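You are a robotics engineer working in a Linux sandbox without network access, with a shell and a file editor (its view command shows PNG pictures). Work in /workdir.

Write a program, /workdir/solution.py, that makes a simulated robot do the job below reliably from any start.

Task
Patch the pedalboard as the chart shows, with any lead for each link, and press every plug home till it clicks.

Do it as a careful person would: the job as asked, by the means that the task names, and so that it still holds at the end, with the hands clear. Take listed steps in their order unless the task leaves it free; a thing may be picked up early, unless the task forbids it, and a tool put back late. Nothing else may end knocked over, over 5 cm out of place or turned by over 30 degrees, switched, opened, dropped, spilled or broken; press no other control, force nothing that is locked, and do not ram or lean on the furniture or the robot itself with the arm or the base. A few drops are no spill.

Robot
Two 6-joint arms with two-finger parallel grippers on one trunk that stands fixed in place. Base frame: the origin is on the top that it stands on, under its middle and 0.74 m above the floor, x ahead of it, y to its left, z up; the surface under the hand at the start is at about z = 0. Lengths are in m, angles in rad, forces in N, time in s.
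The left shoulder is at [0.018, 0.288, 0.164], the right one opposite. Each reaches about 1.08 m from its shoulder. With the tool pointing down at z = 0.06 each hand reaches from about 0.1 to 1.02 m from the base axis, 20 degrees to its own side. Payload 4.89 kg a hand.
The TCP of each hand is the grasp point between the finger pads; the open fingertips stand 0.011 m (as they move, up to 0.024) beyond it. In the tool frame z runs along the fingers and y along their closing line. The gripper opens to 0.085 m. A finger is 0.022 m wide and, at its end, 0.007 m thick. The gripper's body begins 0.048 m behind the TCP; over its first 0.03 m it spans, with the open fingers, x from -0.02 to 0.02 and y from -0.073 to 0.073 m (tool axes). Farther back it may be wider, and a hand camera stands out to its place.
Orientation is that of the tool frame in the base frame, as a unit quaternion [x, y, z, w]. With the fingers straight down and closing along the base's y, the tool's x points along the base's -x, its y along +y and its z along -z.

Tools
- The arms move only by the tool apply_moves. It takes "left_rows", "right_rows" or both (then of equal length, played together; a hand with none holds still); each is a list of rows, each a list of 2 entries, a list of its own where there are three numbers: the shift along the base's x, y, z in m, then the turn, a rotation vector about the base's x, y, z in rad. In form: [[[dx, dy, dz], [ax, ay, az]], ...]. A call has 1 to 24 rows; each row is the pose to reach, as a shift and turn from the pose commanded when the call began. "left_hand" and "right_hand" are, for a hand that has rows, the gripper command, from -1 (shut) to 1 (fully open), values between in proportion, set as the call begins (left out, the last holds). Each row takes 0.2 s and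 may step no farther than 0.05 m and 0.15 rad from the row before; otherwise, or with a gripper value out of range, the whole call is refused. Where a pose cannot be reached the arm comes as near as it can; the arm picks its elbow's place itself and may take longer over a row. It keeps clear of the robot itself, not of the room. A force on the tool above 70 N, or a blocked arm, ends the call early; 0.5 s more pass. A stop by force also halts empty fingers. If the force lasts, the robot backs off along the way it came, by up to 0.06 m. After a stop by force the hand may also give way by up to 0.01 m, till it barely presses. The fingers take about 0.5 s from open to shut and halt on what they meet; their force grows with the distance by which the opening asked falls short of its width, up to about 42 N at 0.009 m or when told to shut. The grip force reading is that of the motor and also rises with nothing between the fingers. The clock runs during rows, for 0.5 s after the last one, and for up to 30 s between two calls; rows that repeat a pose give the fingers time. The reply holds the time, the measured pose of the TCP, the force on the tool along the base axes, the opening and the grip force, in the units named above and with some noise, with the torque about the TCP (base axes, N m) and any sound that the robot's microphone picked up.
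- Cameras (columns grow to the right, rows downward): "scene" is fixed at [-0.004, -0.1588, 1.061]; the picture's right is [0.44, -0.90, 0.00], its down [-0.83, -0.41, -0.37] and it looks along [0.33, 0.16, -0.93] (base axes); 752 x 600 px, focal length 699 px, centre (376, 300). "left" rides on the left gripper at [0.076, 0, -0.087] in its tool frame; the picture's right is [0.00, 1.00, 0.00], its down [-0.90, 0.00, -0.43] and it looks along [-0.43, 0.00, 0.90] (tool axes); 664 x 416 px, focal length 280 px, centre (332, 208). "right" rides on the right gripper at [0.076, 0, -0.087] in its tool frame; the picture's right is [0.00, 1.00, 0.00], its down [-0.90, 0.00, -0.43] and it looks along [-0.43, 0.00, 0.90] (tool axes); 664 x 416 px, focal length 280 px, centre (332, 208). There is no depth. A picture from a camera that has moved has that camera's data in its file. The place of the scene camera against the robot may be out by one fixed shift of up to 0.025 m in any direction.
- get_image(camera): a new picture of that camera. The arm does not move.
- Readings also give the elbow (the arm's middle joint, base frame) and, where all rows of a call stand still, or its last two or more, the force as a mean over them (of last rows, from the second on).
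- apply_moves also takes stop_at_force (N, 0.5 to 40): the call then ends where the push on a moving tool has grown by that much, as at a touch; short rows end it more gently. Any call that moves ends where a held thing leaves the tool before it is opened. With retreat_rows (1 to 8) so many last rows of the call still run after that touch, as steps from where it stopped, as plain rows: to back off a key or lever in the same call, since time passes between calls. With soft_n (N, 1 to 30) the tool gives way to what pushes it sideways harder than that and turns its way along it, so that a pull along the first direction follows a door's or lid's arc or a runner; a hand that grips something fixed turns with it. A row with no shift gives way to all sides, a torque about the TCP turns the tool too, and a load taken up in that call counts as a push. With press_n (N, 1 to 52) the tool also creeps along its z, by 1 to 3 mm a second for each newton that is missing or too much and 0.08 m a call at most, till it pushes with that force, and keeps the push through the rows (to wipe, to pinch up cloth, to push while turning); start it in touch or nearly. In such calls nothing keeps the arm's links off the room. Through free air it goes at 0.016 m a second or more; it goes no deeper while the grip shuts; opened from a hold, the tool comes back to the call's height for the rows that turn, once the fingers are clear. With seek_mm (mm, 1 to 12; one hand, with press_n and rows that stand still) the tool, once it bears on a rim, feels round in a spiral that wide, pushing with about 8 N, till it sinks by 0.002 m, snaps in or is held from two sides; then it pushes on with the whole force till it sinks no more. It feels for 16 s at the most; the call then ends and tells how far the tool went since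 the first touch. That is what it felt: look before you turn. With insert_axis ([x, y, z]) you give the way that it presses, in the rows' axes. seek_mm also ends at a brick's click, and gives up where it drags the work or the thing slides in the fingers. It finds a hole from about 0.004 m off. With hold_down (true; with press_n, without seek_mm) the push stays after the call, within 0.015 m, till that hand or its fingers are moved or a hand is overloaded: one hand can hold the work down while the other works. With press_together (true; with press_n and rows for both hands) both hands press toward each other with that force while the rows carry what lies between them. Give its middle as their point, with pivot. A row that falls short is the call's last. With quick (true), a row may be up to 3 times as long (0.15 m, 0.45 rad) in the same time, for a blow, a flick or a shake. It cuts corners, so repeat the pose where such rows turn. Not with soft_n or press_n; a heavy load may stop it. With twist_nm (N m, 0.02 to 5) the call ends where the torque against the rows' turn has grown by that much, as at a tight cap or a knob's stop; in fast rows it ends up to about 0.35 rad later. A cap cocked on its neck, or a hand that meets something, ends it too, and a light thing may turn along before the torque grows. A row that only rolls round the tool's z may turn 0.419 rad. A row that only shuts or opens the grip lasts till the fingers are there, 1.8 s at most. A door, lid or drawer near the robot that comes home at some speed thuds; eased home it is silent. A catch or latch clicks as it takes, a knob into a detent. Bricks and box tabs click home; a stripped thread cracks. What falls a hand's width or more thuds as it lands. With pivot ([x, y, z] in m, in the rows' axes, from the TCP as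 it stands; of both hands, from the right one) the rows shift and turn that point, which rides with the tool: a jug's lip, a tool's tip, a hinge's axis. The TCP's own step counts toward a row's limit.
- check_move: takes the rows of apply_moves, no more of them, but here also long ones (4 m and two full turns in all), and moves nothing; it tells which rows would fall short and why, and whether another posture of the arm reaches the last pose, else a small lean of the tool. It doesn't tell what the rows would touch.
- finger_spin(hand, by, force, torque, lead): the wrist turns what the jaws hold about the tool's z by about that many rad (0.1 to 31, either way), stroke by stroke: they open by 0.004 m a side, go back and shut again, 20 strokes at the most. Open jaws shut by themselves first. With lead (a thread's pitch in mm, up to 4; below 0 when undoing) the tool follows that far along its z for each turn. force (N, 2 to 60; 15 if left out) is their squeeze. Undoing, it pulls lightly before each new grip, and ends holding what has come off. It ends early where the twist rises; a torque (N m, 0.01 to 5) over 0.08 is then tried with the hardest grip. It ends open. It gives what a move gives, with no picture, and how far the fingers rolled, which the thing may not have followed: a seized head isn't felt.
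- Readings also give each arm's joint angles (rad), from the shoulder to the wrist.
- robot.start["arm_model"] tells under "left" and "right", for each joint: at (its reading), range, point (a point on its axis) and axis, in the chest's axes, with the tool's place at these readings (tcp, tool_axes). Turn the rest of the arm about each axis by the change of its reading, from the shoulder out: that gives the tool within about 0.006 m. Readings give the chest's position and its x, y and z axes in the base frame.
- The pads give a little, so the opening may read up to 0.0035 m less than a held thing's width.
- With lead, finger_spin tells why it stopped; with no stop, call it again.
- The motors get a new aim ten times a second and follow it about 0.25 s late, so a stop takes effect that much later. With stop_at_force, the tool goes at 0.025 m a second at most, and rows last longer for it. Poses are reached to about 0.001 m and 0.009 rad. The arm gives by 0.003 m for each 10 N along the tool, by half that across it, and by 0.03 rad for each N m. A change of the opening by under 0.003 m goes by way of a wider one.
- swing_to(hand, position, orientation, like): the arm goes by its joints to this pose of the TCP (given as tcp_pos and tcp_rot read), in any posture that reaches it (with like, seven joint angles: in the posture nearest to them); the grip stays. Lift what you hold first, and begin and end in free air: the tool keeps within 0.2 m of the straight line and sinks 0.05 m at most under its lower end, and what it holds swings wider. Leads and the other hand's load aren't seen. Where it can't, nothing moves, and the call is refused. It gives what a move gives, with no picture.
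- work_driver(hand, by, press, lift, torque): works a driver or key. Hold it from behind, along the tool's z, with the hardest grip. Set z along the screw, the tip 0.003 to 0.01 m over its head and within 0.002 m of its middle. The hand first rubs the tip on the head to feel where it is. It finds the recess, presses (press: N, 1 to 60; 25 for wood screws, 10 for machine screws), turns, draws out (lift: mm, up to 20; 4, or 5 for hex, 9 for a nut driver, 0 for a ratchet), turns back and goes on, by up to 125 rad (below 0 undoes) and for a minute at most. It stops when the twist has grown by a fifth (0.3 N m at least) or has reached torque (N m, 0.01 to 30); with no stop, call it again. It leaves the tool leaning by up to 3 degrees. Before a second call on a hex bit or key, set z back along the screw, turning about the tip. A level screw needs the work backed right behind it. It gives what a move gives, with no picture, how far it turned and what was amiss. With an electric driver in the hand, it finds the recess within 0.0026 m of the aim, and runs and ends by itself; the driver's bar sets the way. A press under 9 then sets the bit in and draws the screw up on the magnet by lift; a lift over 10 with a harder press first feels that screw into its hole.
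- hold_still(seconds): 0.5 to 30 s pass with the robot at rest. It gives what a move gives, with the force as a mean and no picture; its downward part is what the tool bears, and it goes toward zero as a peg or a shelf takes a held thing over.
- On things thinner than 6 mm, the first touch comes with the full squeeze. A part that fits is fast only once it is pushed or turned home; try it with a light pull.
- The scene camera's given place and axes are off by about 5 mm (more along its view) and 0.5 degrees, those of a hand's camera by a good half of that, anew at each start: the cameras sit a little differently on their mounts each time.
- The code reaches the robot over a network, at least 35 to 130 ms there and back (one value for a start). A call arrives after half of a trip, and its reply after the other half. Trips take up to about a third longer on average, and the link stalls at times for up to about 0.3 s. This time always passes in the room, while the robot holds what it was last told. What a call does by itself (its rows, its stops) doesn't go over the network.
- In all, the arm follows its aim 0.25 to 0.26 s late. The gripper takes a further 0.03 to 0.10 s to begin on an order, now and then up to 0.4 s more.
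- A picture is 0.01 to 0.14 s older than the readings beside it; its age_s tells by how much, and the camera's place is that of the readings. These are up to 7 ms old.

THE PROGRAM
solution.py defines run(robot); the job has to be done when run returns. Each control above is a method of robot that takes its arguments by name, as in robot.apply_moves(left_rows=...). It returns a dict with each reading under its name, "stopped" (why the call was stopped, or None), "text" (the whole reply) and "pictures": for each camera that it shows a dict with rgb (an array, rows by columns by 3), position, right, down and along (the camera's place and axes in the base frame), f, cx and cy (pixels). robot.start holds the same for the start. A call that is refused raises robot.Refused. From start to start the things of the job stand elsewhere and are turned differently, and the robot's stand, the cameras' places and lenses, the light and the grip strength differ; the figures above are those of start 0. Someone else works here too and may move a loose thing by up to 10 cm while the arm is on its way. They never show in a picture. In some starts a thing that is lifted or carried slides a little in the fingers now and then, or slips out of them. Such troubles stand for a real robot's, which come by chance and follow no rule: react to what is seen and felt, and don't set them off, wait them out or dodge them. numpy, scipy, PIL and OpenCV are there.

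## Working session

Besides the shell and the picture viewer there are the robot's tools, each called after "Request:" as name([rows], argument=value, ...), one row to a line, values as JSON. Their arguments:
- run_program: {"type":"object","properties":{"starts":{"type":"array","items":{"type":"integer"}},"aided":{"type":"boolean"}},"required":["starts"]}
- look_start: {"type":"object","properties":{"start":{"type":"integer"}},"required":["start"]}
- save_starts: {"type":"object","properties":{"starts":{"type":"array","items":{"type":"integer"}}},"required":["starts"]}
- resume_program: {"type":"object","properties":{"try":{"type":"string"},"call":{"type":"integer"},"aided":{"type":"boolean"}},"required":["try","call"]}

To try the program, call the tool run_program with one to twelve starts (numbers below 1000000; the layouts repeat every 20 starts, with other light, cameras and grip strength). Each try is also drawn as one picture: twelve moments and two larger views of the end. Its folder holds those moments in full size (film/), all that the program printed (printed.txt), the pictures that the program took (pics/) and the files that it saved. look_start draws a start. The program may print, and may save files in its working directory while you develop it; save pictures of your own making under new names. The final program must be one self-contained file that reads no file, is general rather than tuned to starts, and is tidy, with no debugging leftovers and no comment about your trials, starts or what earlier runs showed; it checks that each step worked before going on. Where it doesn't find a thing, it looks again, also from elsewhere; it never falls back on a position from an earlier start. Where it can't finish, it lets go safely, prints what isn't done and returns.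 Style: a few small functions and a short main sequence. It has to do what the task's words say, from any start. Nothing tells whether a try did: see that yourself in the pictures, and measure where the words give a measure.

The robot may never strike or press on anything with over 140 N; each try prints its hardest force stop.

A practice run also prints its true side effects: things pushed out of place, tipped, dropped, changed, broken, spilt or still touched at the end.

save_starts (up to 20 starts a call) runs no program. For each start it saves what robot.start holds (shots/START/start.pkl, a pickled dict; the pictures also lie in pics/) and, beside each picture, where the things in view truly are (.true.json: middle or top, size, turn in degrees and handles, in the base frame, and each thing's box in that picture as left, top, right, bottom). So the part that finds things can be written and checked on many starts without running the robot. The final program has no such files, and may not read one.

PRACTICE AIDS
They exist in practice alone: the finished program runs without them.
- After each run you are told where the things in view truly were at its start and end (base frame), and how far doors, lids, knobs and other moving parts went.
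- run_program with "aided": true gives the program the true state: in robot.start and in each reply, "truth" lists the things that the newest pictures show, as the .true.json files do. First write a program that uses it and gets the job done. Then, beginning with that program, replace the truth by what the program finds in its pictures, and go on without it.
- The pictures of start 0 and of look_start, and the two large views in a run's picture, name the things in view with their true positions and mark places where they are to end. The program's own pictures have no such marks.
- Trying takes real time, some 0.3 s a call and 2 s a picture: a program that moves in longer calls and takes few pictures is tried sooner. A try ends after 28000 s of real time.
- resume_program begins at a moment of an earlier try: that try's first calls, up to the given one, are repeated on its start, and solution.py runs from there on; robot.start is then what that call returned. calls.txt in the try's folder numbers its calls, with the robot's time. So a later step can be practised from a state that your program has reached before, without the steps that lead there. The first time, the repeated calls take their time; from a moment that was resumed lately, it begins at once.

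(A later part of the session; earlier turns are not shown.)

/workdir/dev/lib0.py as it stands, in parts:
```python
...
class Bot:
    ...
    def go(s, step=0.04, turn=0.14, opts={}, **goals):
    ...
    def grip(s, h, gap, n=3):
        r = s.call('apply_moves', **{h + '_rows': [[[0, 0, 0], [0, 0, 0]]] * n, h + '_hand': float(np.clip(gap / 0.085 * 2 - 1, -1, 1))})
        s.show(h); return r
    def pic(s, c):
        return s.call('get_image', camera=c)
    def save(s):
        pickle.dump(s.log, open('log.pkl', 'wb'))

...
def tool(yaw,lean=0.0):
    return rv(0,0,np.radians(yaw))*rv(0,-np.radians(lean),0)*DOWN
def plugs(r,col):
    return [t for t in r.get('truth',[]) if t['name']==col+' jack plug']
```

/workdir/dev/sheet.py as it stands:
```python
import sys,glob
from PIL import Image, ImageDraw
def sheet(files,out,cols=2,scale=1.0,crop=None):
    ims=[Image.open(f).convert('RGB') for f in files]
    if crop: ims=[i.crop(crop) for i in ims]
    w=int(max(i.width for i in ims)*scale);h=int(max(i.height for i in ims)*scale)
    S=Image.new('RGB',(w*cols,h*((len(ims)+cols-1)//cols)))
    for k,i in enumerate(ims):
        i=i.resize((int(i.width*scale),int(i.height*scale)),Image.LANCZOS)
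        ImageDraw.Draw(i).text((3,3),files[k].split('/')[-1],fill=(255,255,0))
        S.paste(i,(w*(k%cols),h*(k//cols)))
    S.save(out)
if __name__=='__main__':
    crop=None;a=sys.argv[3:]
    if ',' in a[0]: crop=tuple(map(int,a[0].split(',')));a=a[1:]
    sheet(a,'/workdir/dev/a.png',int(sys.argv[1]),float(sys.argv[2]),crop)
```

Request:
run_program(starts=[4], aided=true)

```text
start 4: the program ran to its end; ended at 83 s after 75 calls; force stops 0; side effects: patch yellow a is still touched; picture: runs/005_start4/film.png
truly, at the start (base frame, m): red patch lead middle [0.507, 0.377, 0.003]; red jack plug middle [0.386, 0.367, 0.007], turned -75.0 degrees; red jack plug middle [0.398, 0.325, 0.007], turned -75.0 degrees; yellow patch lead middle [0.372, 0.231, 0.003]; yellow jack plug middle [0.268, 0.293, 0.007], turned -110.0 degrees; yellow jack plug middle [0.252, 0.252, 0.007], turned -110.0 degrees; purple patch lead middle [0.392, -0.296, 0.003]; purple jack plug middle [0.277, -0.263, 0.007], turned -98.0 degrees; purple jack plug middle [0.271, -0.306, 0.007], turned -98.0 degrees; grey patch lead middle [0.483, -0.369, 0.003]; grey jack plug middle [0.369, -0.327, 0.007], turned -99.0 degrees; grey jack plug middle [0.362, -0.371, 0.007], turned -99.0 degrees; pink patch lead middle [0.38, -0.436, 0.003]; pink jack plug middle [0.259, -0.426, 0.007], turned -84.0 degrees; pink jack plug middle [0.264, -0.47, 0.007], turned -84.0 degrees; patch chart middle [0.592, -0.011, 0.133], turned -100.0 degrees
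truly, at the end (base frame, m): red patch lead middle [0.507, 0.377, 0.003]; red jack plug middle [0.386, 0.367, 0.007], turned -75.0 degrees; red jack plug middle [0.398, 0.325, 0.007], turned -75.0 degrees; yellow patch lead middle [0.258, -0.005, 0.502]; yellow jack plug middle [0.25, 0.076, 0.636], turned -178.0 degrees; yellow jack plug middle [0.245, -0.008, 0.301], turned -17.0 degrees; purple patch lead middle [0.392, -0.296, 0.003]; purple jack plug middle [0.277, -0.263, 0.007], turned -98.0 degrees; purple jack plug middle [0.271, -0.306, 0.007], turned -98.0 degrees; grey patch lead middle [0.483, -0.369, 0.003]; grey jack plug middle [0.369, -0.327, 0.007], turned -99.0 degrees; grey jack plug middle [0.362, -0.371, 0.007], turned -99.0 degrees; pink patch lead middle [0.38, -0.436, 0.003]; pink jack plug middle [0.259, -0.426, 0.007], turned -84.0 degrees; pink jack plug middle [0.264, -0.47, 0.007], turned -84.0 degrees; pedalboard middle [0.348, -0.025, 0.039], turned -86.0 degrees
3)]
49.6 [([0.25, 0.076, 0.636], -178.0, 76), ([0.245, -0.008, 0.301], -17.0, 3)]
50.6 [([0.25, 0.076, 0.636], -178.0, 76), ([0.245, -0.008, 0.301], -17.0, 3)]
51.7 [([0.25, 0.076, 0.636], -178.0, 76), ([0.245, -0.008, 0.301], -17.0, 3)]
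52.8 [([0.25, 0.076, 0.636], -178.0, 76), ([0.245, -0.008, 0.301], -17.0, 3)]
53.9 [([0.25, 0.076, 0.636], -178.0, 76), ([0.245, -0.008, 0.301], -17.0, 3)]
54.9 [([0.25, 0.076, 0.636], -178.0, 76), ([0.245, -0.008, 0.301], -17.0, 3)]
56.0 [([0.25, 0.076, 0.636], -178.0, 76), ([0.245, -0.008, 0.301], -17.0, 3)]
57.1 [([0.25, 0.076, 0.636], -178.0, 76), ([0.245, -0.008, 0.301], -17.0, 3)]
58.1 [([0.25, 0.076, 0.636], -178.0, 76), ([0.245, -0.008, 0.301], -17.0, 3)]
59.2 [([0.25, 0.076, 0.636], -178.0, 76), ([0.245, -0.008, 0.301], -17.0, 3)]
60.3 [([0.25, 0.076, 0.636], -178.0, 76), ([0.245, -0.008, 0.301], -17.0, 3)]
61.4 [([0.25, 0.076, 0.636], -178.0, 76), ([0.245, -0.008, 0.301], -17.0, 3)]
62.4 [([0.25, 0.076, 0.636], -178.0, 76), ([0.245, -0.008, 0.301], -17.0, 3)]
63.5 [([0.25, 0.076, 0.636], -178.0, 76), ([0.245, -0.008, 0.301], -17.0, 3)]
64.6 [([0.25, 0.076, 0.636], -178.0, 76), ([0.245, -0.008, 0.301], -17.0, 3)]
65.6 [([0.25, 0.076, 0.636], -178.0, 76), ([0.245, -0.008, 0.301], -17.0, 3)]
66.7 [([0.25, 0.076, 0.636], -178.0, 76), ([0.245, -0.008, 0.301], -17.0, 3)]
67.8 [([0.25, 0.076, 0.636], -178.0, 76), ([0.245, -0.008, 0.301], -17.0, 3)]
68.8 [([0.25, 0.076, 0.636], -178.0, 76), ([0.245, -0.008, 0.301], -17.0, 3)]
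69.9 [([0.25, 0.076, 0.636], -178.0, 76), ([0.245, -0.008, 0.301], -17.0, 3)]
71.0 [([0.25, 0.076, 0.636], -178.0, 76), ([0.245, -0.008, 0.301], -17.0, 3)]
72.1 [([0.25, 0.076, 0.636], -178.0, 76), ([0.245, -0.008, 0.301], -17.0, 3)]
73.1 [([0.25, 0.076, 0.636], -178.0, 76), ([0.245, -0.008, 0.301], -17.0, 3)]
74.2 [([0.25, 0.076, 0.636], -178.0, 76), ([0.245, -0.008, 0.301], -17.0, 3)]
75.3 [([0.25, 0.076, 0.636], -178.0, 76), ([0.245, -0.008, 0.301], -17.0, 3)]
76.3 [([0.25, 0.076, 0.636], -178.0, 76), ([0.245, -0.008, 0.301], -17.0, 3)]
77.4 [([0.25, 0.076, 0.636], -178.0, 76), ([0.245, -0.008, 0.301], -17.0, 3)]
78.5 [([0.25, 0.076, 0.636], -178.0, 76), ([0.245, -0.008, 0.301], -17.0, 3)]
79.6 [([0.25, 0.076, 0.636], -178.0, 76), ([0.245, -0.008, 0.301], -17.0, 3)]
80.6 [([0.25, 0.076, 0.636], -178.0, 76), ([0.245, -0.008, 0.301], -17.0, 3)]
81.7 [([0.25, 0.076, 0.636], -178.0, 76), ([0.245, -0.008, 0.301], -17.0, 3)]
82.8 [([0.25, 0.076, 0.636], -178.0, 76), ([0.245, -0.008, 0.301], -17.0, 3)]
```

```bash
cd /workdir; head -42 runs/005_start4/printed.txt | cut -c1-260; python dev/sheet.py 3 0.7 $(ls runs/005_start4/pics/*.png | tail -n 3)
```

```text
1 apply_moves n 8 t 2.4 real 1.0 stop None [] []
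    left [0.3593, 0.3016, 0.2992] [0.0, 1.0, -0.001, 0.001] F [0.2, -0.8, 0.4] T [-0.01, -0.01, 0.01] gap 0.085 0.2 q [-0.054, -0.489, 0.0, 2.056, 1.567, 1.569, -0.054]
    right [0.2989, -0.2996, 0.3517] [0.0, 1.0, 0.0, 0.001] F [-0.6, 0.2, 0.6] T [-0.01, 0.04, 0.02] gap 0.0851 0.0 q [-0.059, -0.632, 0.0, 1.979, 1.349, 1.571, -0.059]
2 apply_moves n 3 t 4.0 real 0.5 stop None [] []
    left [0.3595, 0.3015, 0.2992] [0.0, 1.0, -0.001, 0.0] F [-0.5, -0.1, -0.1] T [0.0, -0.02, -0.01] gap 0.0351 0.0 q [-0.052, -0.489, 0.0, 2.054, 1.567, 1.569, -0.052]
3 apply_moves n 6 t 5.8 real 0.8 stop None [] []
    left [0.2797, 0.289, 0.0784] [0.171, 0.976, 0.023, -0.13] F [-0.2, -1.2, -0.2] T [0.01, -0.07, 0.03] gap 0.0351 0.0 q [0.065, -0.293, 0.0, 2.503, 1.955, 1.644, -0.272]
4 apply_moves n 2 t 8.8 real 1.3 stop stopped in row 2 (left hand): the force on the tool changed by as much as was asked; the commanded pose now lies on the row's line, as far along as the tool got [] ["stopped in row 2 (left hand): the force on the tool chan
    left [0.2814, 0.2904, 0.025] [0.17, 0.977, 0.022, -0.129] F [0.2, -0.6, 0.3] T [0.0, 0.0, -0.01] gap 0.0351 0.1 q [0.059, -0.14, 0.0, 2.587, 2.194, 1.644, -0.278]
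5 apply_moves n 1 t 9.6 real 0.4 stop None [] []
    left [0.2818, 0.2894, 0.0269] [0.175, 0.976, 0.023, -0.129] F [0.2, 0.2, -0.7] T [0.03, -0.04, 0.0] gap 0.0351 0.1 q [0.065, -0.143, 0.0, 2.581, 2.185, 1.646, -0.281]
6 apply_moves n 3 t 11.0 real 0.9 stop None [] []
    left [0.2818, 0.2895, 0.0268] [0.175, 0.976, 0.023, -0.129] F [0.4, 1.0, -0.6] T [0.03, 0.02, -0.01] gap 0.0139 43.6 q [0.065, -0.143, 0.0, 2.581, 2.187, 1.646, -0.281]
7 apply_moves n 16 t 14.8 real 4.1 stop None [] []
    left [0.2599, 0.2861, 0.5007] [0.175, 0.976, 0.023, -0.129] F [0.2, 0.1, -0.8] T [0.01, 0.03, 0.01] gap 0.0139 43.4 q [0.082, -0.391, 0.0, 1.419, 0.775, 1.641, -0.264]
8 apply_moves n 14 t 18.2 real 3.7 stop None [] []
    left [0.25, 0.0663, 0.6586] [0.71, 0.705, 0.0, 0.002] F [1.3, -0.8, -0.9] T [0.06, 0.05, -0.02] gap 0.0138 43.3 q [0.737, 0.098, 0.0, 0.548, 0.649, 1.571, -0.84]
    right [0.2488, -0.0398, 0.3026] [0.683, -0.683, -0.182, -0.182] F [-0.5, -0.3, 0.3] T [0.02, -0.01, -0.02] gap 0.0851 0.1 q [0.511, -0.469, 0.0, 2.187, 1.993, 1.122, -0.995]
[{'name': 'yellow jack plug', 'centre': [0.25, 0.075, 0.636], 'size': [0.014, 0.014, 0.074], 'yaw': -178.0, 'tilt': 76, 'foot_top_z': [0.619, 0.653]}, {'name': 'yellow jack plug', 'centre': [0.248, -0.019, 0.301], 'size': [0.014, 0.014, 0.074], 'yaw': -14.0, '
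[{'name': 'yellow jack plug', 'centre': [0.25, 0.076, 0.636], 'size': [0.014, 0.014, 0.074], 'yaw': -178.0, 'tilt': 76, 'foot_top_z': [0.619, 0.653]}, {'name': 'yellow jack plug', 'centre': [0.23, -0.026, 0.304], 'size': [0.014, 0.014, 0.074], 'yaw': -16.0, 't
[{'name': 'yellow jack plug', 'centre': [0.25, 0.076, 0.636], 'size': [0.014, 0.014, 0.074], 'yaw': -178.0, 'tilt': 76, 'foot_top_z': [0.619, 0.653]}, {'name': 'yellow jack plug', 'centre': [0.217, -0.03, 0.308], 'size': [0.014, 0.014, 0.074], 'yaw': -20.0, 't
[{'name': 'yellow jack plug', 'centre': [0.25, 0.076, 0.636], 'size': [0.014, 0.014, 0.074], 'yaw': -178.0, 'tilt': 76, 'foot_top_z': [0.619, 0.653]}, {'name': 'yellow jack plug', 'centre': [0.214, -0.032, 0.308], 'size': [0.014, 0.014, 0.074], 'yaw': -24.0, '
19.6 [([0.25, 0.076, 0.636], -178.0, 76), ([0.232, -0.017, 0.303], -18.0, 4)]
20.7 [([0.25, 0.076, 0.636], -178.0, 76), ([0.267, 0.005, 0.301], -15.0, 6)]
21.7 [([0.25, 0.076, 0.636], -178.0, 76), ([0.266, 0.002, 0.301], -15.0, 5)]
22.8 [([0.25, 0.076, 0.636], -178.0, 76), ([0.235, -0.018, 0.302], -17.0, 3)]
23.9 [([0.25, 0.076, 0.636], -178.0, 76), ([0.221, -0.027, 0.305], -18.0, 5)]
24.9 [([0.25, 0.076, 0.636], -178.0, 76), ([0.244, -0.013, 0.301], -16.0, 2)]
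26.0 [([0.25, 0.076, 0.636], -178.0, 76), ([0.267, 0.004, 0.3], -15.0, 6)]
27.1 [([0.25, 0.076, 0.636], -178.0, 76), ([0.252, 0.002, 0.3], -16.0, 5)]
28.2 [([0.25, 0.076, 0.636], -178.0, 76), ([0.225, -0.014, 0.303], -18.0, 5)]
29.2 [([0.25, 0.076, 0.636], -178.0, 76), ([0.231, -0.022, 0.303], -17.0, 3)]
30.3 [([0.25, 0.076, 0.636], -178.0, 76), ([0.26, -0.014, 0.301], -14.0, 2)]
31.4 [([0.25, 0.076, 0.636], -178.0, 76), ([0.263, -0.003, 0.3], -15.0, 4)]
32.5 [([0.25, 0.076, 0.636], -178.0, 76), ([0.242, -0.008, 0.301], -17.0, 3)]
33.5 [([0.25, 0.076, 0.636], -178.0, 76), ([0.245, -0.008, 0.301], -17.0, 3)]
34.6 [([0.25, 0.076, 0.636], -178.0, 76), ([0.245, -0.008, 0.301], -17.0, 3)]
35.7 [([0.25, 0.076, 0.636], -178.0, 76), ([0.245, -0.008, 0.301], -17.0, 3)]
36.7 [([0.25, 0.076, 0.636], -178.0, 76), ([0.245, -0.008, 0.301], -17.0, 3)]
37.8 [([0.25, 0.076, 0.636], -178.0, 76), ([0.245, -0.008, 0.301], -17.0, 3)]
38.9 [([0.25, 0.076, 0.636], -178.0, 76), ([0.245, -0.008, 0.301], -17.0, 3)]
39.9 [([0.25, 0.076, 0.636], -178.0, 76), ([0.245, -0.008, 0.301], -17.0, 3)]
```

View /workdir/dev/a.png

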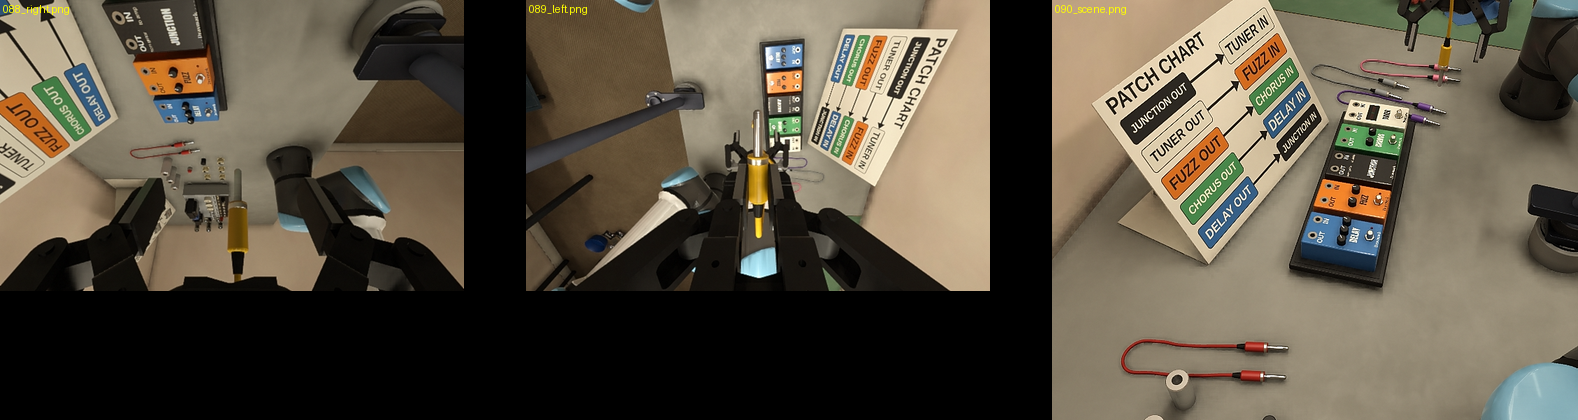

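```bash
cd /workdir; cat >> dev/lib0.py <<'EOF'
def watch(b,cam,col,n=5,dt=0.2):
    out=[]
    for i in range(n):
        r=b.pic(cam); ps=plugs(r,col); ps.sort(key=lambda t:t['centre'][2])
        if ps: out.append(ps[0]['centre']+[ps[0]['tilt'],ps[0]['yaw']])
        time.sleep(dt)
    out=np.array(out); print('   watch mean',out.mean(0),'ptp',np.ptp(out,axis=0)); return out.mean(0)[:3]
EOF
cat > dev/e1.py <<'EOF'
def run(robot):
    b = Bot(robot)
    R=tool(90,30)
    b.cmd['right']=(np.array([0.25,-0.04,0.30]),R)
    c=watch(b,'right','yellow')
    b.go(right=([0.245,-0.04,0.325],R))
    b.go(right=([0.245,0.025,0.325],R),step=0.008)
    watch(b,'right','yellow')
    watch(b,'right','yellow')
    b.go(right=([0.245,-0.02,0.325],R),step=0.003)
    c=watch(b,'right','yellow')
    # plug middle is 0.037 over the tip; barrel top 0.062
    b.go(right=(c+[0,-0.005,0.025],R),step=0.003)
    c=watch(b,'right','yellow',3)
    b.grip('right',0.0)
    c=watch(b,'right','yellow',1)
    b.pic('scene')
    b.save()
EOF
cat dev/lib0.py dev/e1.py > solution.py
```

```text
(no output)
```

Request:
resume_program(try="runs/005_start4", call=8, aided=true)

```text
start 4: the program ran to its end; ended at 35 s after 30 calls; force stops 0; side effects: patch yellow a is still touched; patch yellow b is still touched; patch yellow is still touched; picture: runs/006_start4/film.png
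truly, at the start (base frame, m): red patch lead middle [0.507, 0.377, 0.003]; red jack plug middle [0.386, 0.367, 0.007], turned -75.0 degrees; red jack plug middle [0.398, 0.325, 0.007], turned -75.0 degrees; yellow patch lead middle [0.372, 0.231, 0.003]; yellow jack plug middle [0.268, 0.293, 0.007], turned -110.0 degrees; yellow jack plug middle [0.252, 0.252, 0.007], turned -110.0 degrees; purple patch lead middle [0.392, -0.296, 0.003]; purple jack plug middle [0.277, -0.263, 0.007], turned -98.0 degrees; purple jack plug middle [0.271, -0.306, 0.007], turned -98.0 degrees; grey patch lead middle [0.483, -0.369, 0.003]; grey jack plug middle [0.369, -0.327, 0.007], turned -99.0 degrees; grey jack plug middle [0.362, -0.371, 0.007], turned -99.0 degrees; pink patch lead middle [0.38, -0.436, 0.003]; pink jack plug middle [0.259, -0.426, 0.007], turned -84.0 degrees; pink jack plug middle [0.264, -0.47, 0.007], turned -84.0 degrees; patch chart middle [0.592, -0.011, 0.133], turned -100.0 degrees
truly, at the end (base frame, m): red patch lead middle [0.507, 0.377, 0.003]; red jack plug middle [0.386, 0.367, 0.007], turned -75.0 degrees; red jack plug middle [0.398, 0.325, 0.007], turned -75.0 degrees; yellow patch lead middle [0.258, -0.003, 0.502]; yellow jack plug middle [0.245, -0.003, 0.3], turned -14.0 degrees; purple patch lead middle [0.392, -0.296, 0.003]; purple jack plug middle [0.277, -0.263, 0.007], turned -98.0 degrees; purple jack plug middle [0.271, -0.306, 0.007], turned -98.0 degrees; grey patch lead middle [0.483, -0.369, 0.003]; grey jack plug middle [0.369, -0.327, 0.007], turned -99.0 degrees; grey jack plug middle [0.362, -0.371, 0.007], turned -99.0 degrees; pink patch lead middle [0.38, -0.436, 0.003]; pink jack plug middle [0.259, -0.426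, 0.007], turned -84.0 degrees; pink jack plug middle [0.264, -0.47, 0.007], turned -84.0 degrees; pedalboard middle [0.348, -0.025, 0.039], turned -86.0 degrees; patch chart middle [0.592, -0.011, 0.133], turned -100.0 degrees
   watch mean [  0.2394  -0.0162   0.3042   4.6    -15.8   ] ptp [0.063 0.038 0.007 4.    8.   ]
6 apply_moves n 1 t 20.6 real 1.0 stop None [] []
    right [0.2447, -0.04, 0.3272] [-0.683, 0.683, 0.181, 0.185] F [-0.6, -0.3, 0.0] T [-0.01, -0.01, 0.02] gap 0.0851 0.1 q [0.518, -0.487, 0.0, 2.136, 1.932, 1.126, -0.986]
7 apply_moves n 9 t 23.0 real 2.6 stop None [] []
    right [0.2447, 0.0259, 0.3261] [-0.683, 0.683, 0.181, 0.184] F [0.7, 0.1, -0.6] T [-0.04, 0.01, 0.0] gap 0.0851 0.1 q [0.689, -0.314, 0.0, 2.056, 2.096, 1.18, -0.81]
   watch mean [  0.2562   0.0166   0.3      4.4    -13.    ] ptp [0.003 0.006 0.    4.    4.   ]
   watch mean [  0.2564   0.0172   0.3      4.8    -13.4   ] ptp [0.001 0.001 0.    1.    1.   ]
18 apply_moves n 15 t 29.5 real 4.3 stop None [] []
    right [0.2446, -0.019, 0.3263] [0.683, -0.683, -0.181, -0.184] F [-1.0, -0.3, 0.2] T [0.02, 0.01, 0.01] gap 0.0851 0.1 q [0.579, -0.431, 0.0, 2.117, 1.995, 1.141, -0.923]
   watch mean [  0.2452  -0.008    0.3008   3.2    -14.6   ] ptp [0.017 0.009 0.001 2.    3.   ]
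24 apply_moves n 3 t 32.1 real 1.5 stop None [] []
    right [0.2452, -0.0128, 0.3263] [-0.683, 0.683, 0.181, 0.184] F [-0.3, -0.2, -0.4] T [0.0, -0.04, 0.01] gap 0.0851 0.1 q [0.595, -0.414, 0.0, 2.108, 2.009, 1.147, -0.908]
   watch mean [  0.2457  -0.0033   0.3      3.     -13.3333] ptp [0.001 0.003 0.    2.    2.   ]
28 apply_moves n 3 t 34.8 real 2.4 stop None [] []
    right [0.2452, -0.0129, 0.3263] [-0.682, 0.684, 0.181, 0.185] F [0.1, 0.8, 0.1] T [0.0, 0.0, -0.02] gap 0.0135 43.8 q [0.593, -0.415, 0.0, 2.108, 2.009, 1.147, -0.908]
   watch mean [  0.245  -0.003   0.3     3.    -14.   ] ptp [0. 0. 0. 0. 0.]
```

```bash
cd /workdir; python - <<'EOF'
import glob,sys
sys.path.insert(0,'dev')
from sheet import sheet
f=sorted(glob.glob('runs/006_start4/pics/*right.png'))
print(len(f))
sheet([f[3],f[14],f[19],f[-1]],'dev/a.png',4,1.3,(190,120,480,416))
EOF
```

```text
24
```

View /workdir/dev/a.png

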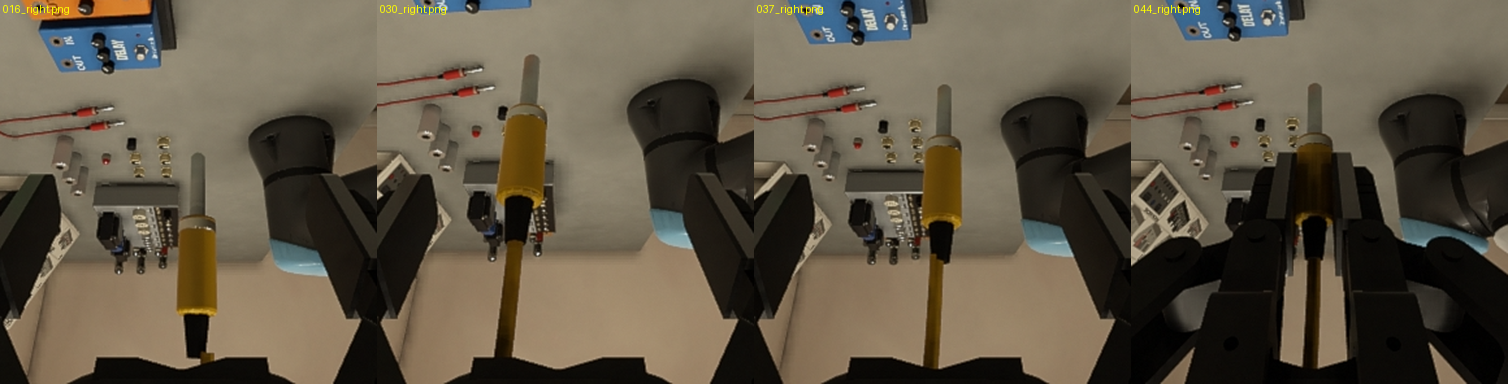

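```bash
cd /workdir; cat > dev/e1.py <<'EOF'
def run(robot):
    b = Bot(robot)
    b.go(left=([0.25,0.11,0.52],tool(-90,30)),right=([0.25,-0.11,0.46],tool(90,10)),step=0.03)
    b.pic('right')
    b.go(left=([0.25,0.02,0.36],tool(-90,65)),right=([0.25,-0.07,0.62],tool(90,-15)),step=0.03)
    b.pic('scene'); b.pic('right')
    watch(b,'left','yellow',1)
    b.grip('left',0.085)
    R=tool(-90,30)
    b.go(left=([0.25,0.06,0.35],R),step=0.03)
    c=watch(b,'left','yellow')
    b.go(left=(c+[0,-0.02,0.027],R),step=0.01)
    time.sleep(1)
    watch(b,'left','yellow',3)
    b.go(left=(c+[0,0.008,0.027],R),step=0.003)
    c=watch(b,'left','yellow',4)
    b.go(left=(c+[0,0.005,0.027],R),step=0.003)
    b.grip('left',0.0)
    c=watch(b,'left','yellow',1)
    b.go(left=([0.25,0.11,0.33],tool(-50,30)),right=([0.25,-0.11,0.38],tool(50,20)),step=0.03)
    b.pic('scene')
    b.go(left=([0.3787-0.005,0.1526,0.14],tool(4-10,30)),right=([0.3921-0.005,-0.039,0.14],tool(4+10,30)),step=0.03)
    b.pic('scene');b.pic('left');r=b.pic('right');print(plugs(r,'yellow'))
    b.save()
EOF
cat dev/lib0.py dev/e1.py > solution.py; tail -2 runs/006_start4/calls.txt
```

```text
37 34.9 s get_image
38 35.1 s get_image
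```

Request:
resume_program(try="runs/006_start4", call=36, aided=true)

```text
start 4: the program ran to its end; ended at 61 s after 31 calls; force stops 0; side effects: patch yellow a is still touched; patch yellow b is still touched; picture: runs/007_start4/film.png
truly, at the start (base frame, m): red patch lead middle [0.507, 0.377, 0.003]; red jack plug middle [0.386, 0.367, 0.007], turned -75.0 degrees; red jack plug middle [0.398, 0.325, 0.007], turned -75.0 degrees; yellow patch lead middle [0.372, 0.231, 0.003]; yellow jack plug middle [0.268, 0.293, 0.007], turned -110.0 degrees; yellow jack plug middle [0.252, 0.252, 0.007], turned -110.0 degrees; purple patch lead middle [0.392, -0.296, 0.003]; purple jack plug middle [0.277, -0.263, 0.007], turned -98.0 degrees; purple jack plug middle [0.271, -0.306, 0.007], turned -98.0 degrees; grey patch lead middle [0.483, -0.369, 0.003]; grey jack plug middle [0.369, -0.327, 0.007], turned -99.0 degrees; grey jack plug middle [0.362, -0.371, 0.007], turned -99.0 degrees; pink patch lead middle [0.38, -0.436, 0.003]; pink jack plug middle [0.259, -0.426, 0.007], turned -84.0 degrees; pink jack plug middle [0.264, -0.47, 0.007], turned -84.0 degrees; patch chart middle [0.592, -0.011, 0.133], turned -100.0 degrees
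truly, at the end (base frame, m): red patch lead middle [0.507, 0.377, 0.003]; red jack plug middle [0.386, 0.367, 0.007], turned -75.0 degrees; red jack plug middle [0.398, 0.325, 0.007], turned -75.0 degrees; yellow patch lead middle [0.431, 0.063, 0.195]; yellow jack plug middle [0.388, 0.151, 0.11], turned -85.0 degrees; yellow jack plug middle [0.4, -0.037, 0.113], turned -88.0 degrees; purple patch lead middle [0.392, -0.296, 0.003]; grey patch lead middle [0.483, -0.369, 0.003]; pedalboard middle [0.348, -0.025, 0.039], turned -86.0 degrees; patch chart middle [0.592, -0.011, 0.133], turned -100.0 degrees; fuse cap middle [0.348, 0.426, 0.01], turned -90.0 degrees; valve shield middle [0.47, 0.426, 0.029], turned -90.0 degrees; valve shield middle [0.47, 0.488, 0.029], turned -90.0 degrees
.0606, 0.3513] [0.685, 0.681, -0.183, 0.181] F [0.2, 0.3, 0.3] T [-0.04, 0.02, 0.01] gap 0.0854 0.0 q [0.438, -0.525, 0.0, 2.08, 1.791, 1.1, -1.082]
   watch mean [   0.25    -0.008    0.296   15.    -162.   ] ptp [0. 0. 0. 0. 0.]
14 apply_moves n 10 t 46.6 real 2.0 stop None [] []
    left [0.2507, -0.0279, 0.3243] [0.686, 0.681, -0.183, 0.18] F [0.8, -0.9, 0.3] T [0.02, -0.02, 0.0] gap 0.0854 0.1 q [0.681, -0.298, 0.0, 2.046, 2.089, 1.171, -0.827]
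   watch mean [   0.2507   -0.044     0.2903   16.     -170.    ] ptp [0.003 0.    0.001 0.    0.   ]
18 apply_moves n 10 t 51.1 real 3.0 stop None [] []
    left [0.2519, 0.0005, 0.323] [0.685, 0.681, -0.183, 0.18] F [0.2, 0.0, 0.1] T [0.01, -0.01, -0.02] gap 0.0854 0.1 q [0.611, -0.368, 0.0, 2.089, 2.033, 1.147, -0.897]
   watch mean [   0.2505   -0.0155    0.293    15.     -163.    ] ptp [0.004 0.006 0.    2.    0.   ]
23 apply_moves n 4 t 53.6 real 1.6 stop None [] []
    left [0.2521, -0.0105, 0.3207] [0.685, 0.681, -0.183, 0.18] F [-0.4, 0.0, -0.2] T [-0.02, 0.0, 0.0] gap 0.0854 0.0 q [0.637, -0.339, 0.0, 2.079, 2.063, 1.157, -0.869]
24 apply_moves n 3 t 55.2 real 1.5 stop None [] []
    left [0.2521, -0.0105, 0.3206] [0.685, 0.681, -0.183, 0.18] F [-0.1, -0.1, -0.5] T [-0.03, -0.01, 0.01] gap 0.0138 43.6 q [0.637, -0.339, 0.0, 2.079, 2.065, 1.155, -0.869]
   watch mean [   0.252   -0.025    0.292   16.    -168.   ] ptp [0. 0. 0. 0. 0.]
26 apply_moves n 9 t 57.9 real 3.4 stop None [] []
    left [0.2523, 0.1105, 0.3301] [0.412, 0.874, -0.108, 0.233] F [0.1, -0.3, -0.5] T [0.0, 0.0, 0.03] gap 0.0138 43.6 q [0.51, -0.702, 0.0, 2.262, 2.053, 1.393, -0.326]
    right [0.2506, -0.1096, 0.3794] [-0.418, 0.891, 0.077, 0.156] F [0.3, -0.1, -0.1] T [0.0, -0.03, 0.0] gap 0.0139 43.5 q [0.562, -0.585, 0.0, 2.012, 1.759, 1.457, -0.298]
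28 apply_moves n 10 t 60.6 real 3.5 stop None [] []
    left [0.3736, 0.1526, 0.1389] [0.055, 0.965, -0.014, 0.258] F [-0.1, -0.2, 0.4] T [0.01, 0.05, 0.01] gap 0.0138 43.5 q [0.489, -0.168, 0.0, 2.539, 2.862, 1.756, 0.328]
    right [0.3885, -0.0397, 0.1402] [-0.119, 0.959, 0.032, 0.255] F [0.6, 1.0, -0.3] T [-0.02, 0.01, 0.01] gap 0.0137 43.3 q [0.695, 0.065, 0.0, 2.314, 2.857, 1.787, 0.396]
[{'name': 'yellow jack plug', 'centre': [0.388, 0.151, 0.11], 'size': [0.014, 0.014, 0.074], 'yaw': -85.0, 'tilt': 16, 'foot_top_z': [0.072, 0.148]}, {'name': 'yellow jack plug', 'centre': [0.4, -0.037, 0.113], 'size': [0.014, 0.014, 0.074], 'yaw': -88.0, 'tilt': 2, 'foot_top_z': [0.075, 0.15]}]
```

```bash
cd /workdir; head -14 runs/007_start4/printed.txt | cut -c1-200; python - <<'EOF'
import glob,sys
sys.path.insert(0,'dev')
from sheet import sheet
f=sorted(glob.glob('runs/007_start4/pics/*.png'))
print([x[-13:] for x in f])
g=[x for x in f if 'scene' in x]
sheet(g[-3:]+[x for x in f if 'left' in x][-2:]+f[-1:],'dev/a.png',3,0.72)
EOF
```

```text
1 apply_moves n 6 t 36.5 real 2.5 stop None [] []
    left [0.2526, 0.1072, 0.5203] [0.685, 0.681, -0.183, 0.185] F [0.1, 0.8, -0.7] T [0.03, -0.02, 0.01] gap 0.0136 43.4 q [0.267, -0.518, 0.0, 1.609, 1.244, 1.066, -1.271]
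    right [0.2492, -0.1116, 0.4629] [-0.704, 0.705, 0.064, 0.061] F [0.2, -1.4, 0.3] T [-0.01, 0.0, 0.0] gap 0.0139 44.1 q [0.527, -0.407, 0.0, 1.616, 1.295, 1.417, -1.037]
3 apply_moves n 7 t 38.6 real 2.7 stop None [] []
    left [0.2491, 0.0207, 0.361] [0.598, 0.595, -0.379, 0.38] F [0.5, 0.1, -0.4] T [-0.01, -0.01, 0.02] gap 0.0136 43.8 q [0.222, -0.623, 0.0, 2.419, 2.232, 0.487, -1.087]
    right [0.2521, -0.0712, 0.6216] [-0.701, 0.701, -0.092, -0.094] F [0.0, 0.5, 0.5] T [-0.03, -0.03, -0.01] gap 0.0139 43.9 q [0.834, 0.18, 0.0, 0.548, 0.529, 1.745, -0.719]
   watch mean [   0.249    0.004    0.344   13.    -172.   ] ptp [0. 0. 0. 0. 0.]
7 apply_moves n 3 t 40.9 real 2.0 stop None [] []
    left [0.2491, 0.0205, 0.3611] [0.598, 0.595, -0.379, 0.38] F [-0.3, 0.3, -1.3] T [0.02, 0.0, -0.04] gap 0.0854 0.1 q [0.222, -0.623, 0.0, 2.419, 2.232, 0.487, -1.087]
8 apply_moves n 5 t 42.6 real 1.6 stop None [] []
    left [0.2518, 0.0606, 0.3513] [0.685, 0.681, -0.183, 0.181] F [0.2, 0.3, 0.3] T [-0.04, 0.02, 0.01] gap 0.0854 0.0 q [0.438, -0.525, 0.0, 2.08, 1.791, 1.1, -1.082]
   watch mean [   0.25    -0.008    0.296   15.    -162.   ] ptp [0. 0. 0. 0. 0.]
14 apply_moves n 10 t 46.6 real 2.0 stop None [] []
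    left [0.2507, -0.0279, 0.3243] [0.686, 0.681, -0.183, 0.18] F [0.8, -0.9, 0.3] T [0.02, -0.02, 0.0] gap 0.0854 0.1 q [0.681, -0.298, 0.0, 2.046, 2.089, 1.171, -0.827]
['046_right.png', '049_scene.png', '050_right.png', '/051_left.png', '/054_left.png', '/055_left.png', '/056_left.png', '/057_left.png', '/058_left.png', '/061_left.png', '/062_left.png', '/063_left.png', '/066_left.png', '/067_left.png', '/068_left.png', '/069_left.png', '/072_left.png', '075_scene.png', '077_scene.png', '/078_left.png', '079_right.png']
```

View /workdir/dev/a.png

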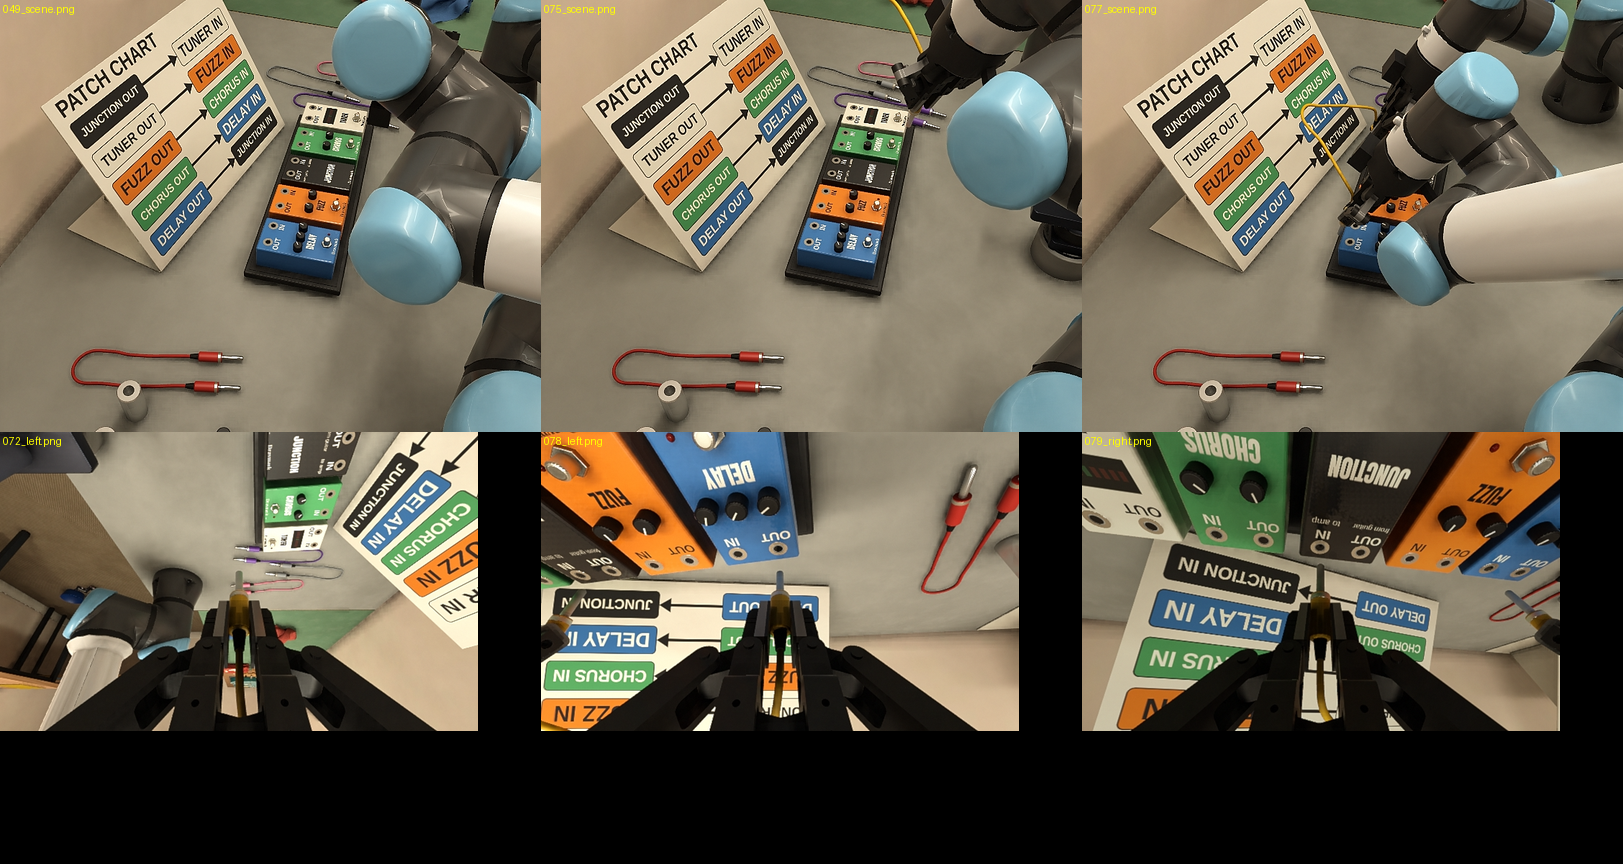

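```bash
cd /workdir; tail -1 runs/007_start4/calls.txt; cat > dev/e1.py <<'EOF'
def run(robot):
    b = Bot(robot)
    S={'left':np.array([0.3787,0.1526,0.0605]),'right':np.array([0.3921,-0.039,0.0605])}
    b.go(left=([0.3787-0.005,0.1526,0.14],tool(4-10,14)),right=([0.3921-0.011,-0.039,0.14],tool(4+10,28)),step=0.03)
    for h in ('right','left'):
        r=b.pic(h); t=min(plugs(r,'yellow'),key=lambda t:np.linalg.norm(t['centre']-S[h])); print(t['centre'],t['tilt'])
        p,R=b.cmd[h]; p=p+S[h]+[0,0,0.037+0.004]-t['centre']
        b.go(**{h:(p,R)},step=0.01)
        r=b.pic(h); t=min(plugs(r,'yellow'),key=lambda t:np.linalg.norm(t['centre']-S[h])); print(t['centre'],t['tilt'])
        for i in range(13):
            p=p-[0,0,0.003]
            r=b.go(**{h:(p,R)},step=0.003,opts=dict(stop_at_force=30))
            t=min(plugs(r,'yellow'),key=lambda t:np.linalg.norm(t['centre']-S[h])); print('   ',t['centre'],t['tilt'])
            if r['stopped'] or r[h+'_ft_force'][2]>35: break
        b.pic(h)
    b.save()
EOF
cat dev/lib0.py dev/e1.py > solution.py
```

```text
67 60.9 s get_image
```

Request:
resume_program(try="runs/007_start4", call=64, aided=true)

```text
start 4: the program ran to its end; ended at 89 s after 35 calls; force stops 0; side effects: patch yellow a is still touched; patch yellow b is still touched; picture: runs/008_start4/film.png
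truly, at the start (base frame, m): red patch lead middle [0.507, 0.377, 0.003]; red jack plug middle [0.386, 0.367, 0.007], turned -75.0 degrees; red jack plug middle [0.398, 0.325, 0.007], turned -75.0 degrees; yellow patch lead middle [0.372, 0.231, 0.003]; yellow jack plug middle [0.268, 0.293, 0.007], turned -110.0 degrees; yellow jack plug middle [0.252, 0.252, 0.007], turned -110.0 degrees; purple patch lead middle [0.392, -0.296, 0.003]; purple jack plug middle [0.277, -0.263, 0.007], turned -98.0 degrees; purple jack plug middle [0.271, -0.306, 0.007], turned -98.0 degrees; grey patch lead middle [0.483, -0.369, 0.003]; grey jack plug middle [0.369, -0.327, 0.007], turned -99.0 degrees; grey jack plug middle [0.362, -0.371, 0.007], turned -99.0 degrees; pink patch lead middle [0.38, -0.436, 0.003]; pink jack plug middle [0.259, -0.426, 0.007], turned -84.0 degrees; pink jack plug middle [0.264, -0.47, 0.007], turned -84.0 degrees; patch chart middle [0.592, -0.011, 0.133], turned -100.0 degrees
truly, at the end (base frame, m): red patch lead middle [0.507, 0.377, 0.003]; red jack plug middle [0.386, 0.367, 0.007], turned -75.0 degrees; red jack plug middle [0.398, 0.325, 0.007], turned -75.0 degrees; yellow patch lead middle [0.436, 0.059, 0.149]; yellow jack plug middle [0.38, 0.151, 0.071], turned -86.0 degrees; yellow jack plug middle [0.393, -0.039, 0.071], turned -91.0 degrees; purple jack plug middle [0.271, -0.306, 0.007], turned -98.0 degrees; grey patch lead middle [0.483, -0.369, 0.003]; pink jack plug middle [0.259, -0.426, 0.007], turned -84.0 degrees; pink jack plug middle [0.264, -0.47, 0.007], turned -84.0 degrees; pedalboard middle [0.348, -0.025, 0.039], turned -86.0 degrees; patch chart middle [0.592, -0.011, 0.133], turned -100.0 degrees; fuse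 cap middle [0.348, 0.426, 0.01], turned -90.0 degrees; valve shield middle [0.47, 0.426, 0.029], turned -90.0 degrees; valve shield middle [0.47, 0.488, 0.029], turned -90.0 degrees
eal 1.3 stop None [] []
    left [0.3727, 0.1525, 0.1231] [0.053, 0.991, -0.011, 0.122] F [2.0, -2.8, 1.2] T [-0.17, -0.2, -0.03] gap 0.0136 43.1 q [0.417, -0.145, 0.0, 2.409, 2.499, 1.637, 0.302]
    [0.38, 0.151, 0.09] 1
26 apply_moves n 2 t 81.4 real 1.3 stop None [] []
    left [0.3726, 0.1528, 0.1207] [0.053, 0.991, -0.013, 0.122] F [2.2, -4.6, 3.6] T [-0.33, -0.21, -0.03] gap 0.0136 44.2 q [0.414, -0.141, 0.0, 2.414, 2.512, 1.634, 0.298]
    [0.38, 0.151, 0.088] 1
27 apply_moves n 2 t 82.4 real 1.5 stop None [] []
    left [0.3726, 0.1529, 0.1179] [0.054, 0.991, -0.013, 0.122] F [1.8, -5.1, 3.8] T [-0.28, -0.19, -0.01] gap 0.0136 44.0 q [0.414, -0.136, 0.0, 2.419, 2.522, 1.632, 0.298]
    [0.38, 0.151, 0.085] 1
28 apply_moves n 2 t 83.4 real 1.3 stop None [] []
    left [0.3725, 0.1528, 0.1157] [0.053, 0.991, -0.013, 0.122] F [2.1, -4.4, 6.9] T [-0.23, -0.13, -0.06] gap 0.0136 43.6 q [0.414, -0.129, 0.0, 2.421, 2.531, 1.634, 0.298]
    [0.38, 0.151, 0.083] 1
29 apply_moves n 2 t 84.4 real 1.3 stop None [] []
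    left [0.3722, 0.1523, 0.1143] [0.053, 0.991, -0.009, 0.124] F [1.1, -1.3, 10.5] T [-0.08, -0.17, -0.01] gap 0.0136 44.1 q [0.421, -0.124, 0.0, 2.423, 2.538, 1.642, 0.305]
    [0.38, 0.151, 0.082] 1
30 apply_moves n 2 t 85.4 real 1.2 stop None [] []
    left [0.3725, 0.1523, 0.1115] [0.053, 0.991, -0.009, 0.124] F [2.7, -2.0, 10.1] T [-0.05, -0.22, 0.01] gap 0.0136 43.6 q [0.421, -0.117, 0.0, 2.426, 2.548, 1.642, 0.305]
    [0.38, 0.151, 0.079] 1
31 apply_moves n 2 t 86.3 real 1.2 stop None [] []
    left [0.3723, 0.1522, 0.1092] [0.053, 0.991, -0.009, 0.124] F [1.6, -0.1, 8.2] T [-0.04, -0.17, 0.0] gap 0.0136 43.8 q [0.422, -0.112, 0.0, 2.429, 2.557, 1.642, 0.305]
    [0.38, 0.151, 0.076] 1
32 apply_moves n 2 t 87.3 real 1.2 stop None [] []
    left [0.3722, 0.1522, 0.1058] [0.053, 0.991, -0.009, 0.124] F [2.9, -1.1, 8.6] T [-0.05, -0.2, -0.02] gap 0.0136 43.9 q [0.422, -0.103, 0.0, 2.435, 2.569, 1.642, 0.305]
    [0.38, 0.151, 0.073] 1
33 apply_moves n 2 t 88.3 real 1.4 stop None [] ['heard: snap']
    left [0.372, 0.1522, 0.1038] [0.053, 0.991, -0.011, 0.125] F [4.3, -3.8, 11.1] T [-0.12, -0.21, -0.02] gap 0.0136 43.9 q [0.419, -0.099, 0.0, 2.44, 2.583, 1.639, 0.304]
    [0.38, 0.151, 0.071] 1
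34 apply_moves n 2 t 89.3 real 1.1 stop None [] []
    left [0.372, 0.1519, 0.1036] [0.053, 0.991, -0.008, 0.124] F [0.4, -0.7, 20.4] T [-0.01, -0.14, -0.04] gap 0.0136 43.7 q [0.422, -0.098, 0.0, 2.436, 2.58, 1.644, 0.305]
    [0.38, 0.151, 0.071] 1
```

```bash
cd /workdir; head -60 runs/008_start4/printed.txt | sed 's/ q \[.*//; s/\[-\?0\.[0-9]*, 0\.9[0-9]*, -\?0\.[0-9]*, 0\.[0-9]*\]//' | paste - - - | cut -c1-220; python - <<'EOF'
import glob,sys
sys.path.insert(0,'dev')
from sheet import sheet
f=sorted(glob.glob('runs/008_start4/pics/*.png'))
sheet([f[-5],f[-4],f[-2],f[-1]],'dev/a.png',2,1.0)
EOF
```

```text
1 apply_moves n 3 t 61.5 real 1.7 stop None [] []	    left [0.3742, 0.1534, 0.1406]  F [0.8, -0.1, -0.5] T [0.01, 0.01, 0.02] gap 0.0136 43.8	    right [0.3802, -0.0389, 0.1404]  F [-0.2, 0.6, -0.8] T [0.0, -0.04, -0.02]
[0.391, -0.036, 0.113] 1	3 apply_moves n 2 t 62.6 real 1.2 stop None [] []	    right [0.3813, -0.042, 0.1284]  F [-1.1, -0.3, 0.1] T [0.0, -0.03, -0.01] gap 0.0139 43.6
[0.392, -0.039, 0.101] 1	5 apply_moves n 2 t 63.7 real 1.1 stop None [] []	    right [0.38, -0.0417, 0.1276]  F [2.6, -1.3, 1.9] T [-0.04, -0.14, 0.0] gap 0.0139 43.8
    [0.391, -0.039, 0.1] 2	6 apply_moves n 2 t 64.7 real 1.3 stop None [] []	    right [0.381, -0.042, 0.1254]  F [5.3, -1.0, 5.0] T [-0.06, -0.37, -0.05] gap 0.0139 44.0
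    [0.392, -0.039, 0.098] 2	7 apply_moves n 2 t 65.6 real 1.3 stop None [] []	    right [0.3813, -0.0416, 0.1201]  F [5.6, -1.3, 0.5] T [-0.06, -0.34, -0.03] gap 0.0139 44.3
    [0.392, -0.039, 0.093] 2	8 apply_moves n 2 t 66.6 real 1.2 stop None [] []	    right [0.3814, -0.0415, 0.1183]  F [5.5, -0.5, 4.3] T [-0.13, -0.32, -0.07] gap 0.0139 43.9
    [0.392, -0.039, 0.091] 2	9 apply_moves n 2 t 67.6 real 1.1 stop None [] []	    right [0.3815, -0.042, 0.1159]  F [4.7, 0.4, 5.2] T [0.0, -0.25, 0.0] gap 0.0139 43.8
    [0.392, -0.039, 0.088] 2	10 apply_moves n 2 t 68.6 real 1.1 stop None [] []	    right [0.3816, -0.0416, 0.1127]  F [5.6, -1.3, 5.3] T [-0.13, -0.26, -0.04] gap 0.0139 43.9
    [0.392, -0.039, 0.085] 2	11 apply_moves n 2 t 69.6 real 1.1 stop None [] []	    right [0.3817, -0.042, 0.1112]  F [3.8, 0.0, 7.8] T [-0.01, -0.2, -0.03] gap 0.0139 43.9
    [0.392, -0.039, 0.084] 2	12 apply_moves n 2 t 70.5 real 1.3 stop None [] []	    right [0.3815, -0.042, 0.1106]  F [3.0, -0.5, 13.5] T [-0.03, -0.19, -0.02] gap 0.0139 43.5
    [0.392, -0.039, 0.083] 2	13 apply_moves n 2 t 71.5 real 0.9 stop None [] []	    right [0.3813, -0.0422, 0.1097]  F [4.9, -0.5, 19.4] T [-0.08, -0.26, -0.03] gap 0.0139 43.8
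    [0.392, -0.039, 0.082] 3	14 apply_moves n 2 t 72.5 real 1.0 stop None [] []	    right [0.3816, -0.042, 0.1058]  F [4.0, 0.0, 15.7] T [-0.08, -0.11, -0.05] gap 0.0139 43.8
    [0.392, -0.039, 0.078] 2	15 apply_moves n 2 t 73.5 real 1.1 stop None [] []	    right [0.382, -0.0421, 0.1027]  F [2.8, -1.2, 16.5] T [-0.05, -0.06, -0.02] gap 0.0139 43.9
    [0.393, -0.039, 0.075] 2	16 apply_moves n 2 t 74.5 real 1.1 stop None [] ['heard: snap']	    right [0.382, -0.042, 0.1]  F [3.2, 0.4, 15.8] T [-0.08, -0.07, -0.02] gap 0.0139 43.5
    [0.393, -0.039, 0.072] 2	17 apply_moves n 2 t 75.5 real 1.2 stop None [] []	    right [0.3821, -0.0418, 0.0986]  F [5.6, -3.0, 20.3] T [-0.15, -0.08, -0.01] gap 0.0139 44.2
    [0.393, -0.039, 0.071] 2	[0.382, 0.152, 0.108] 2	20 apply_moves n 1 t 76.4 real 1.1 stop None [] []
    left [0.3716, 0.1534, 0.1342]  F [0.2, 0.3, 0.1] T [0.02, 0.01, 0.02] gap 0.0136 43.8	[0.379, 0.152, 0.102] 2	22 apply_moves n 2 t 77.5 real 1.2 stop None [] []
    left [0.372, 0.1533, 0.1329]  F [2.7, -1.1, 2.6] T [-0.05, -0.19, 0.0] gap 0.0136 44.0	    [0.38, 0.152, 0.1] 2	23 apply_moves n 2 t 78.5 real 1.3 stop None [] []
    left [0.3725, 0.1532, 0.1321]  F [1.5, -1.5, 7.7] T [-0.13, -0.14, -0.03] gap 0.0136 43.7	    [0.38, 0.152, 0.099] 2	24 apply_moves n 2 t 79.5 real 1.3 stop None [] []
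    left [0.3724, 0.1527, 0.1261]  F [3.6, -3.9, 1.5] T [-0.21, -0.21, -0.02] gap 0.0136 43.8	    [0.38, 0.151, 0.094] 1	25 apply_moves n 2 t 80.5 real 1.3 stop None [] []
```

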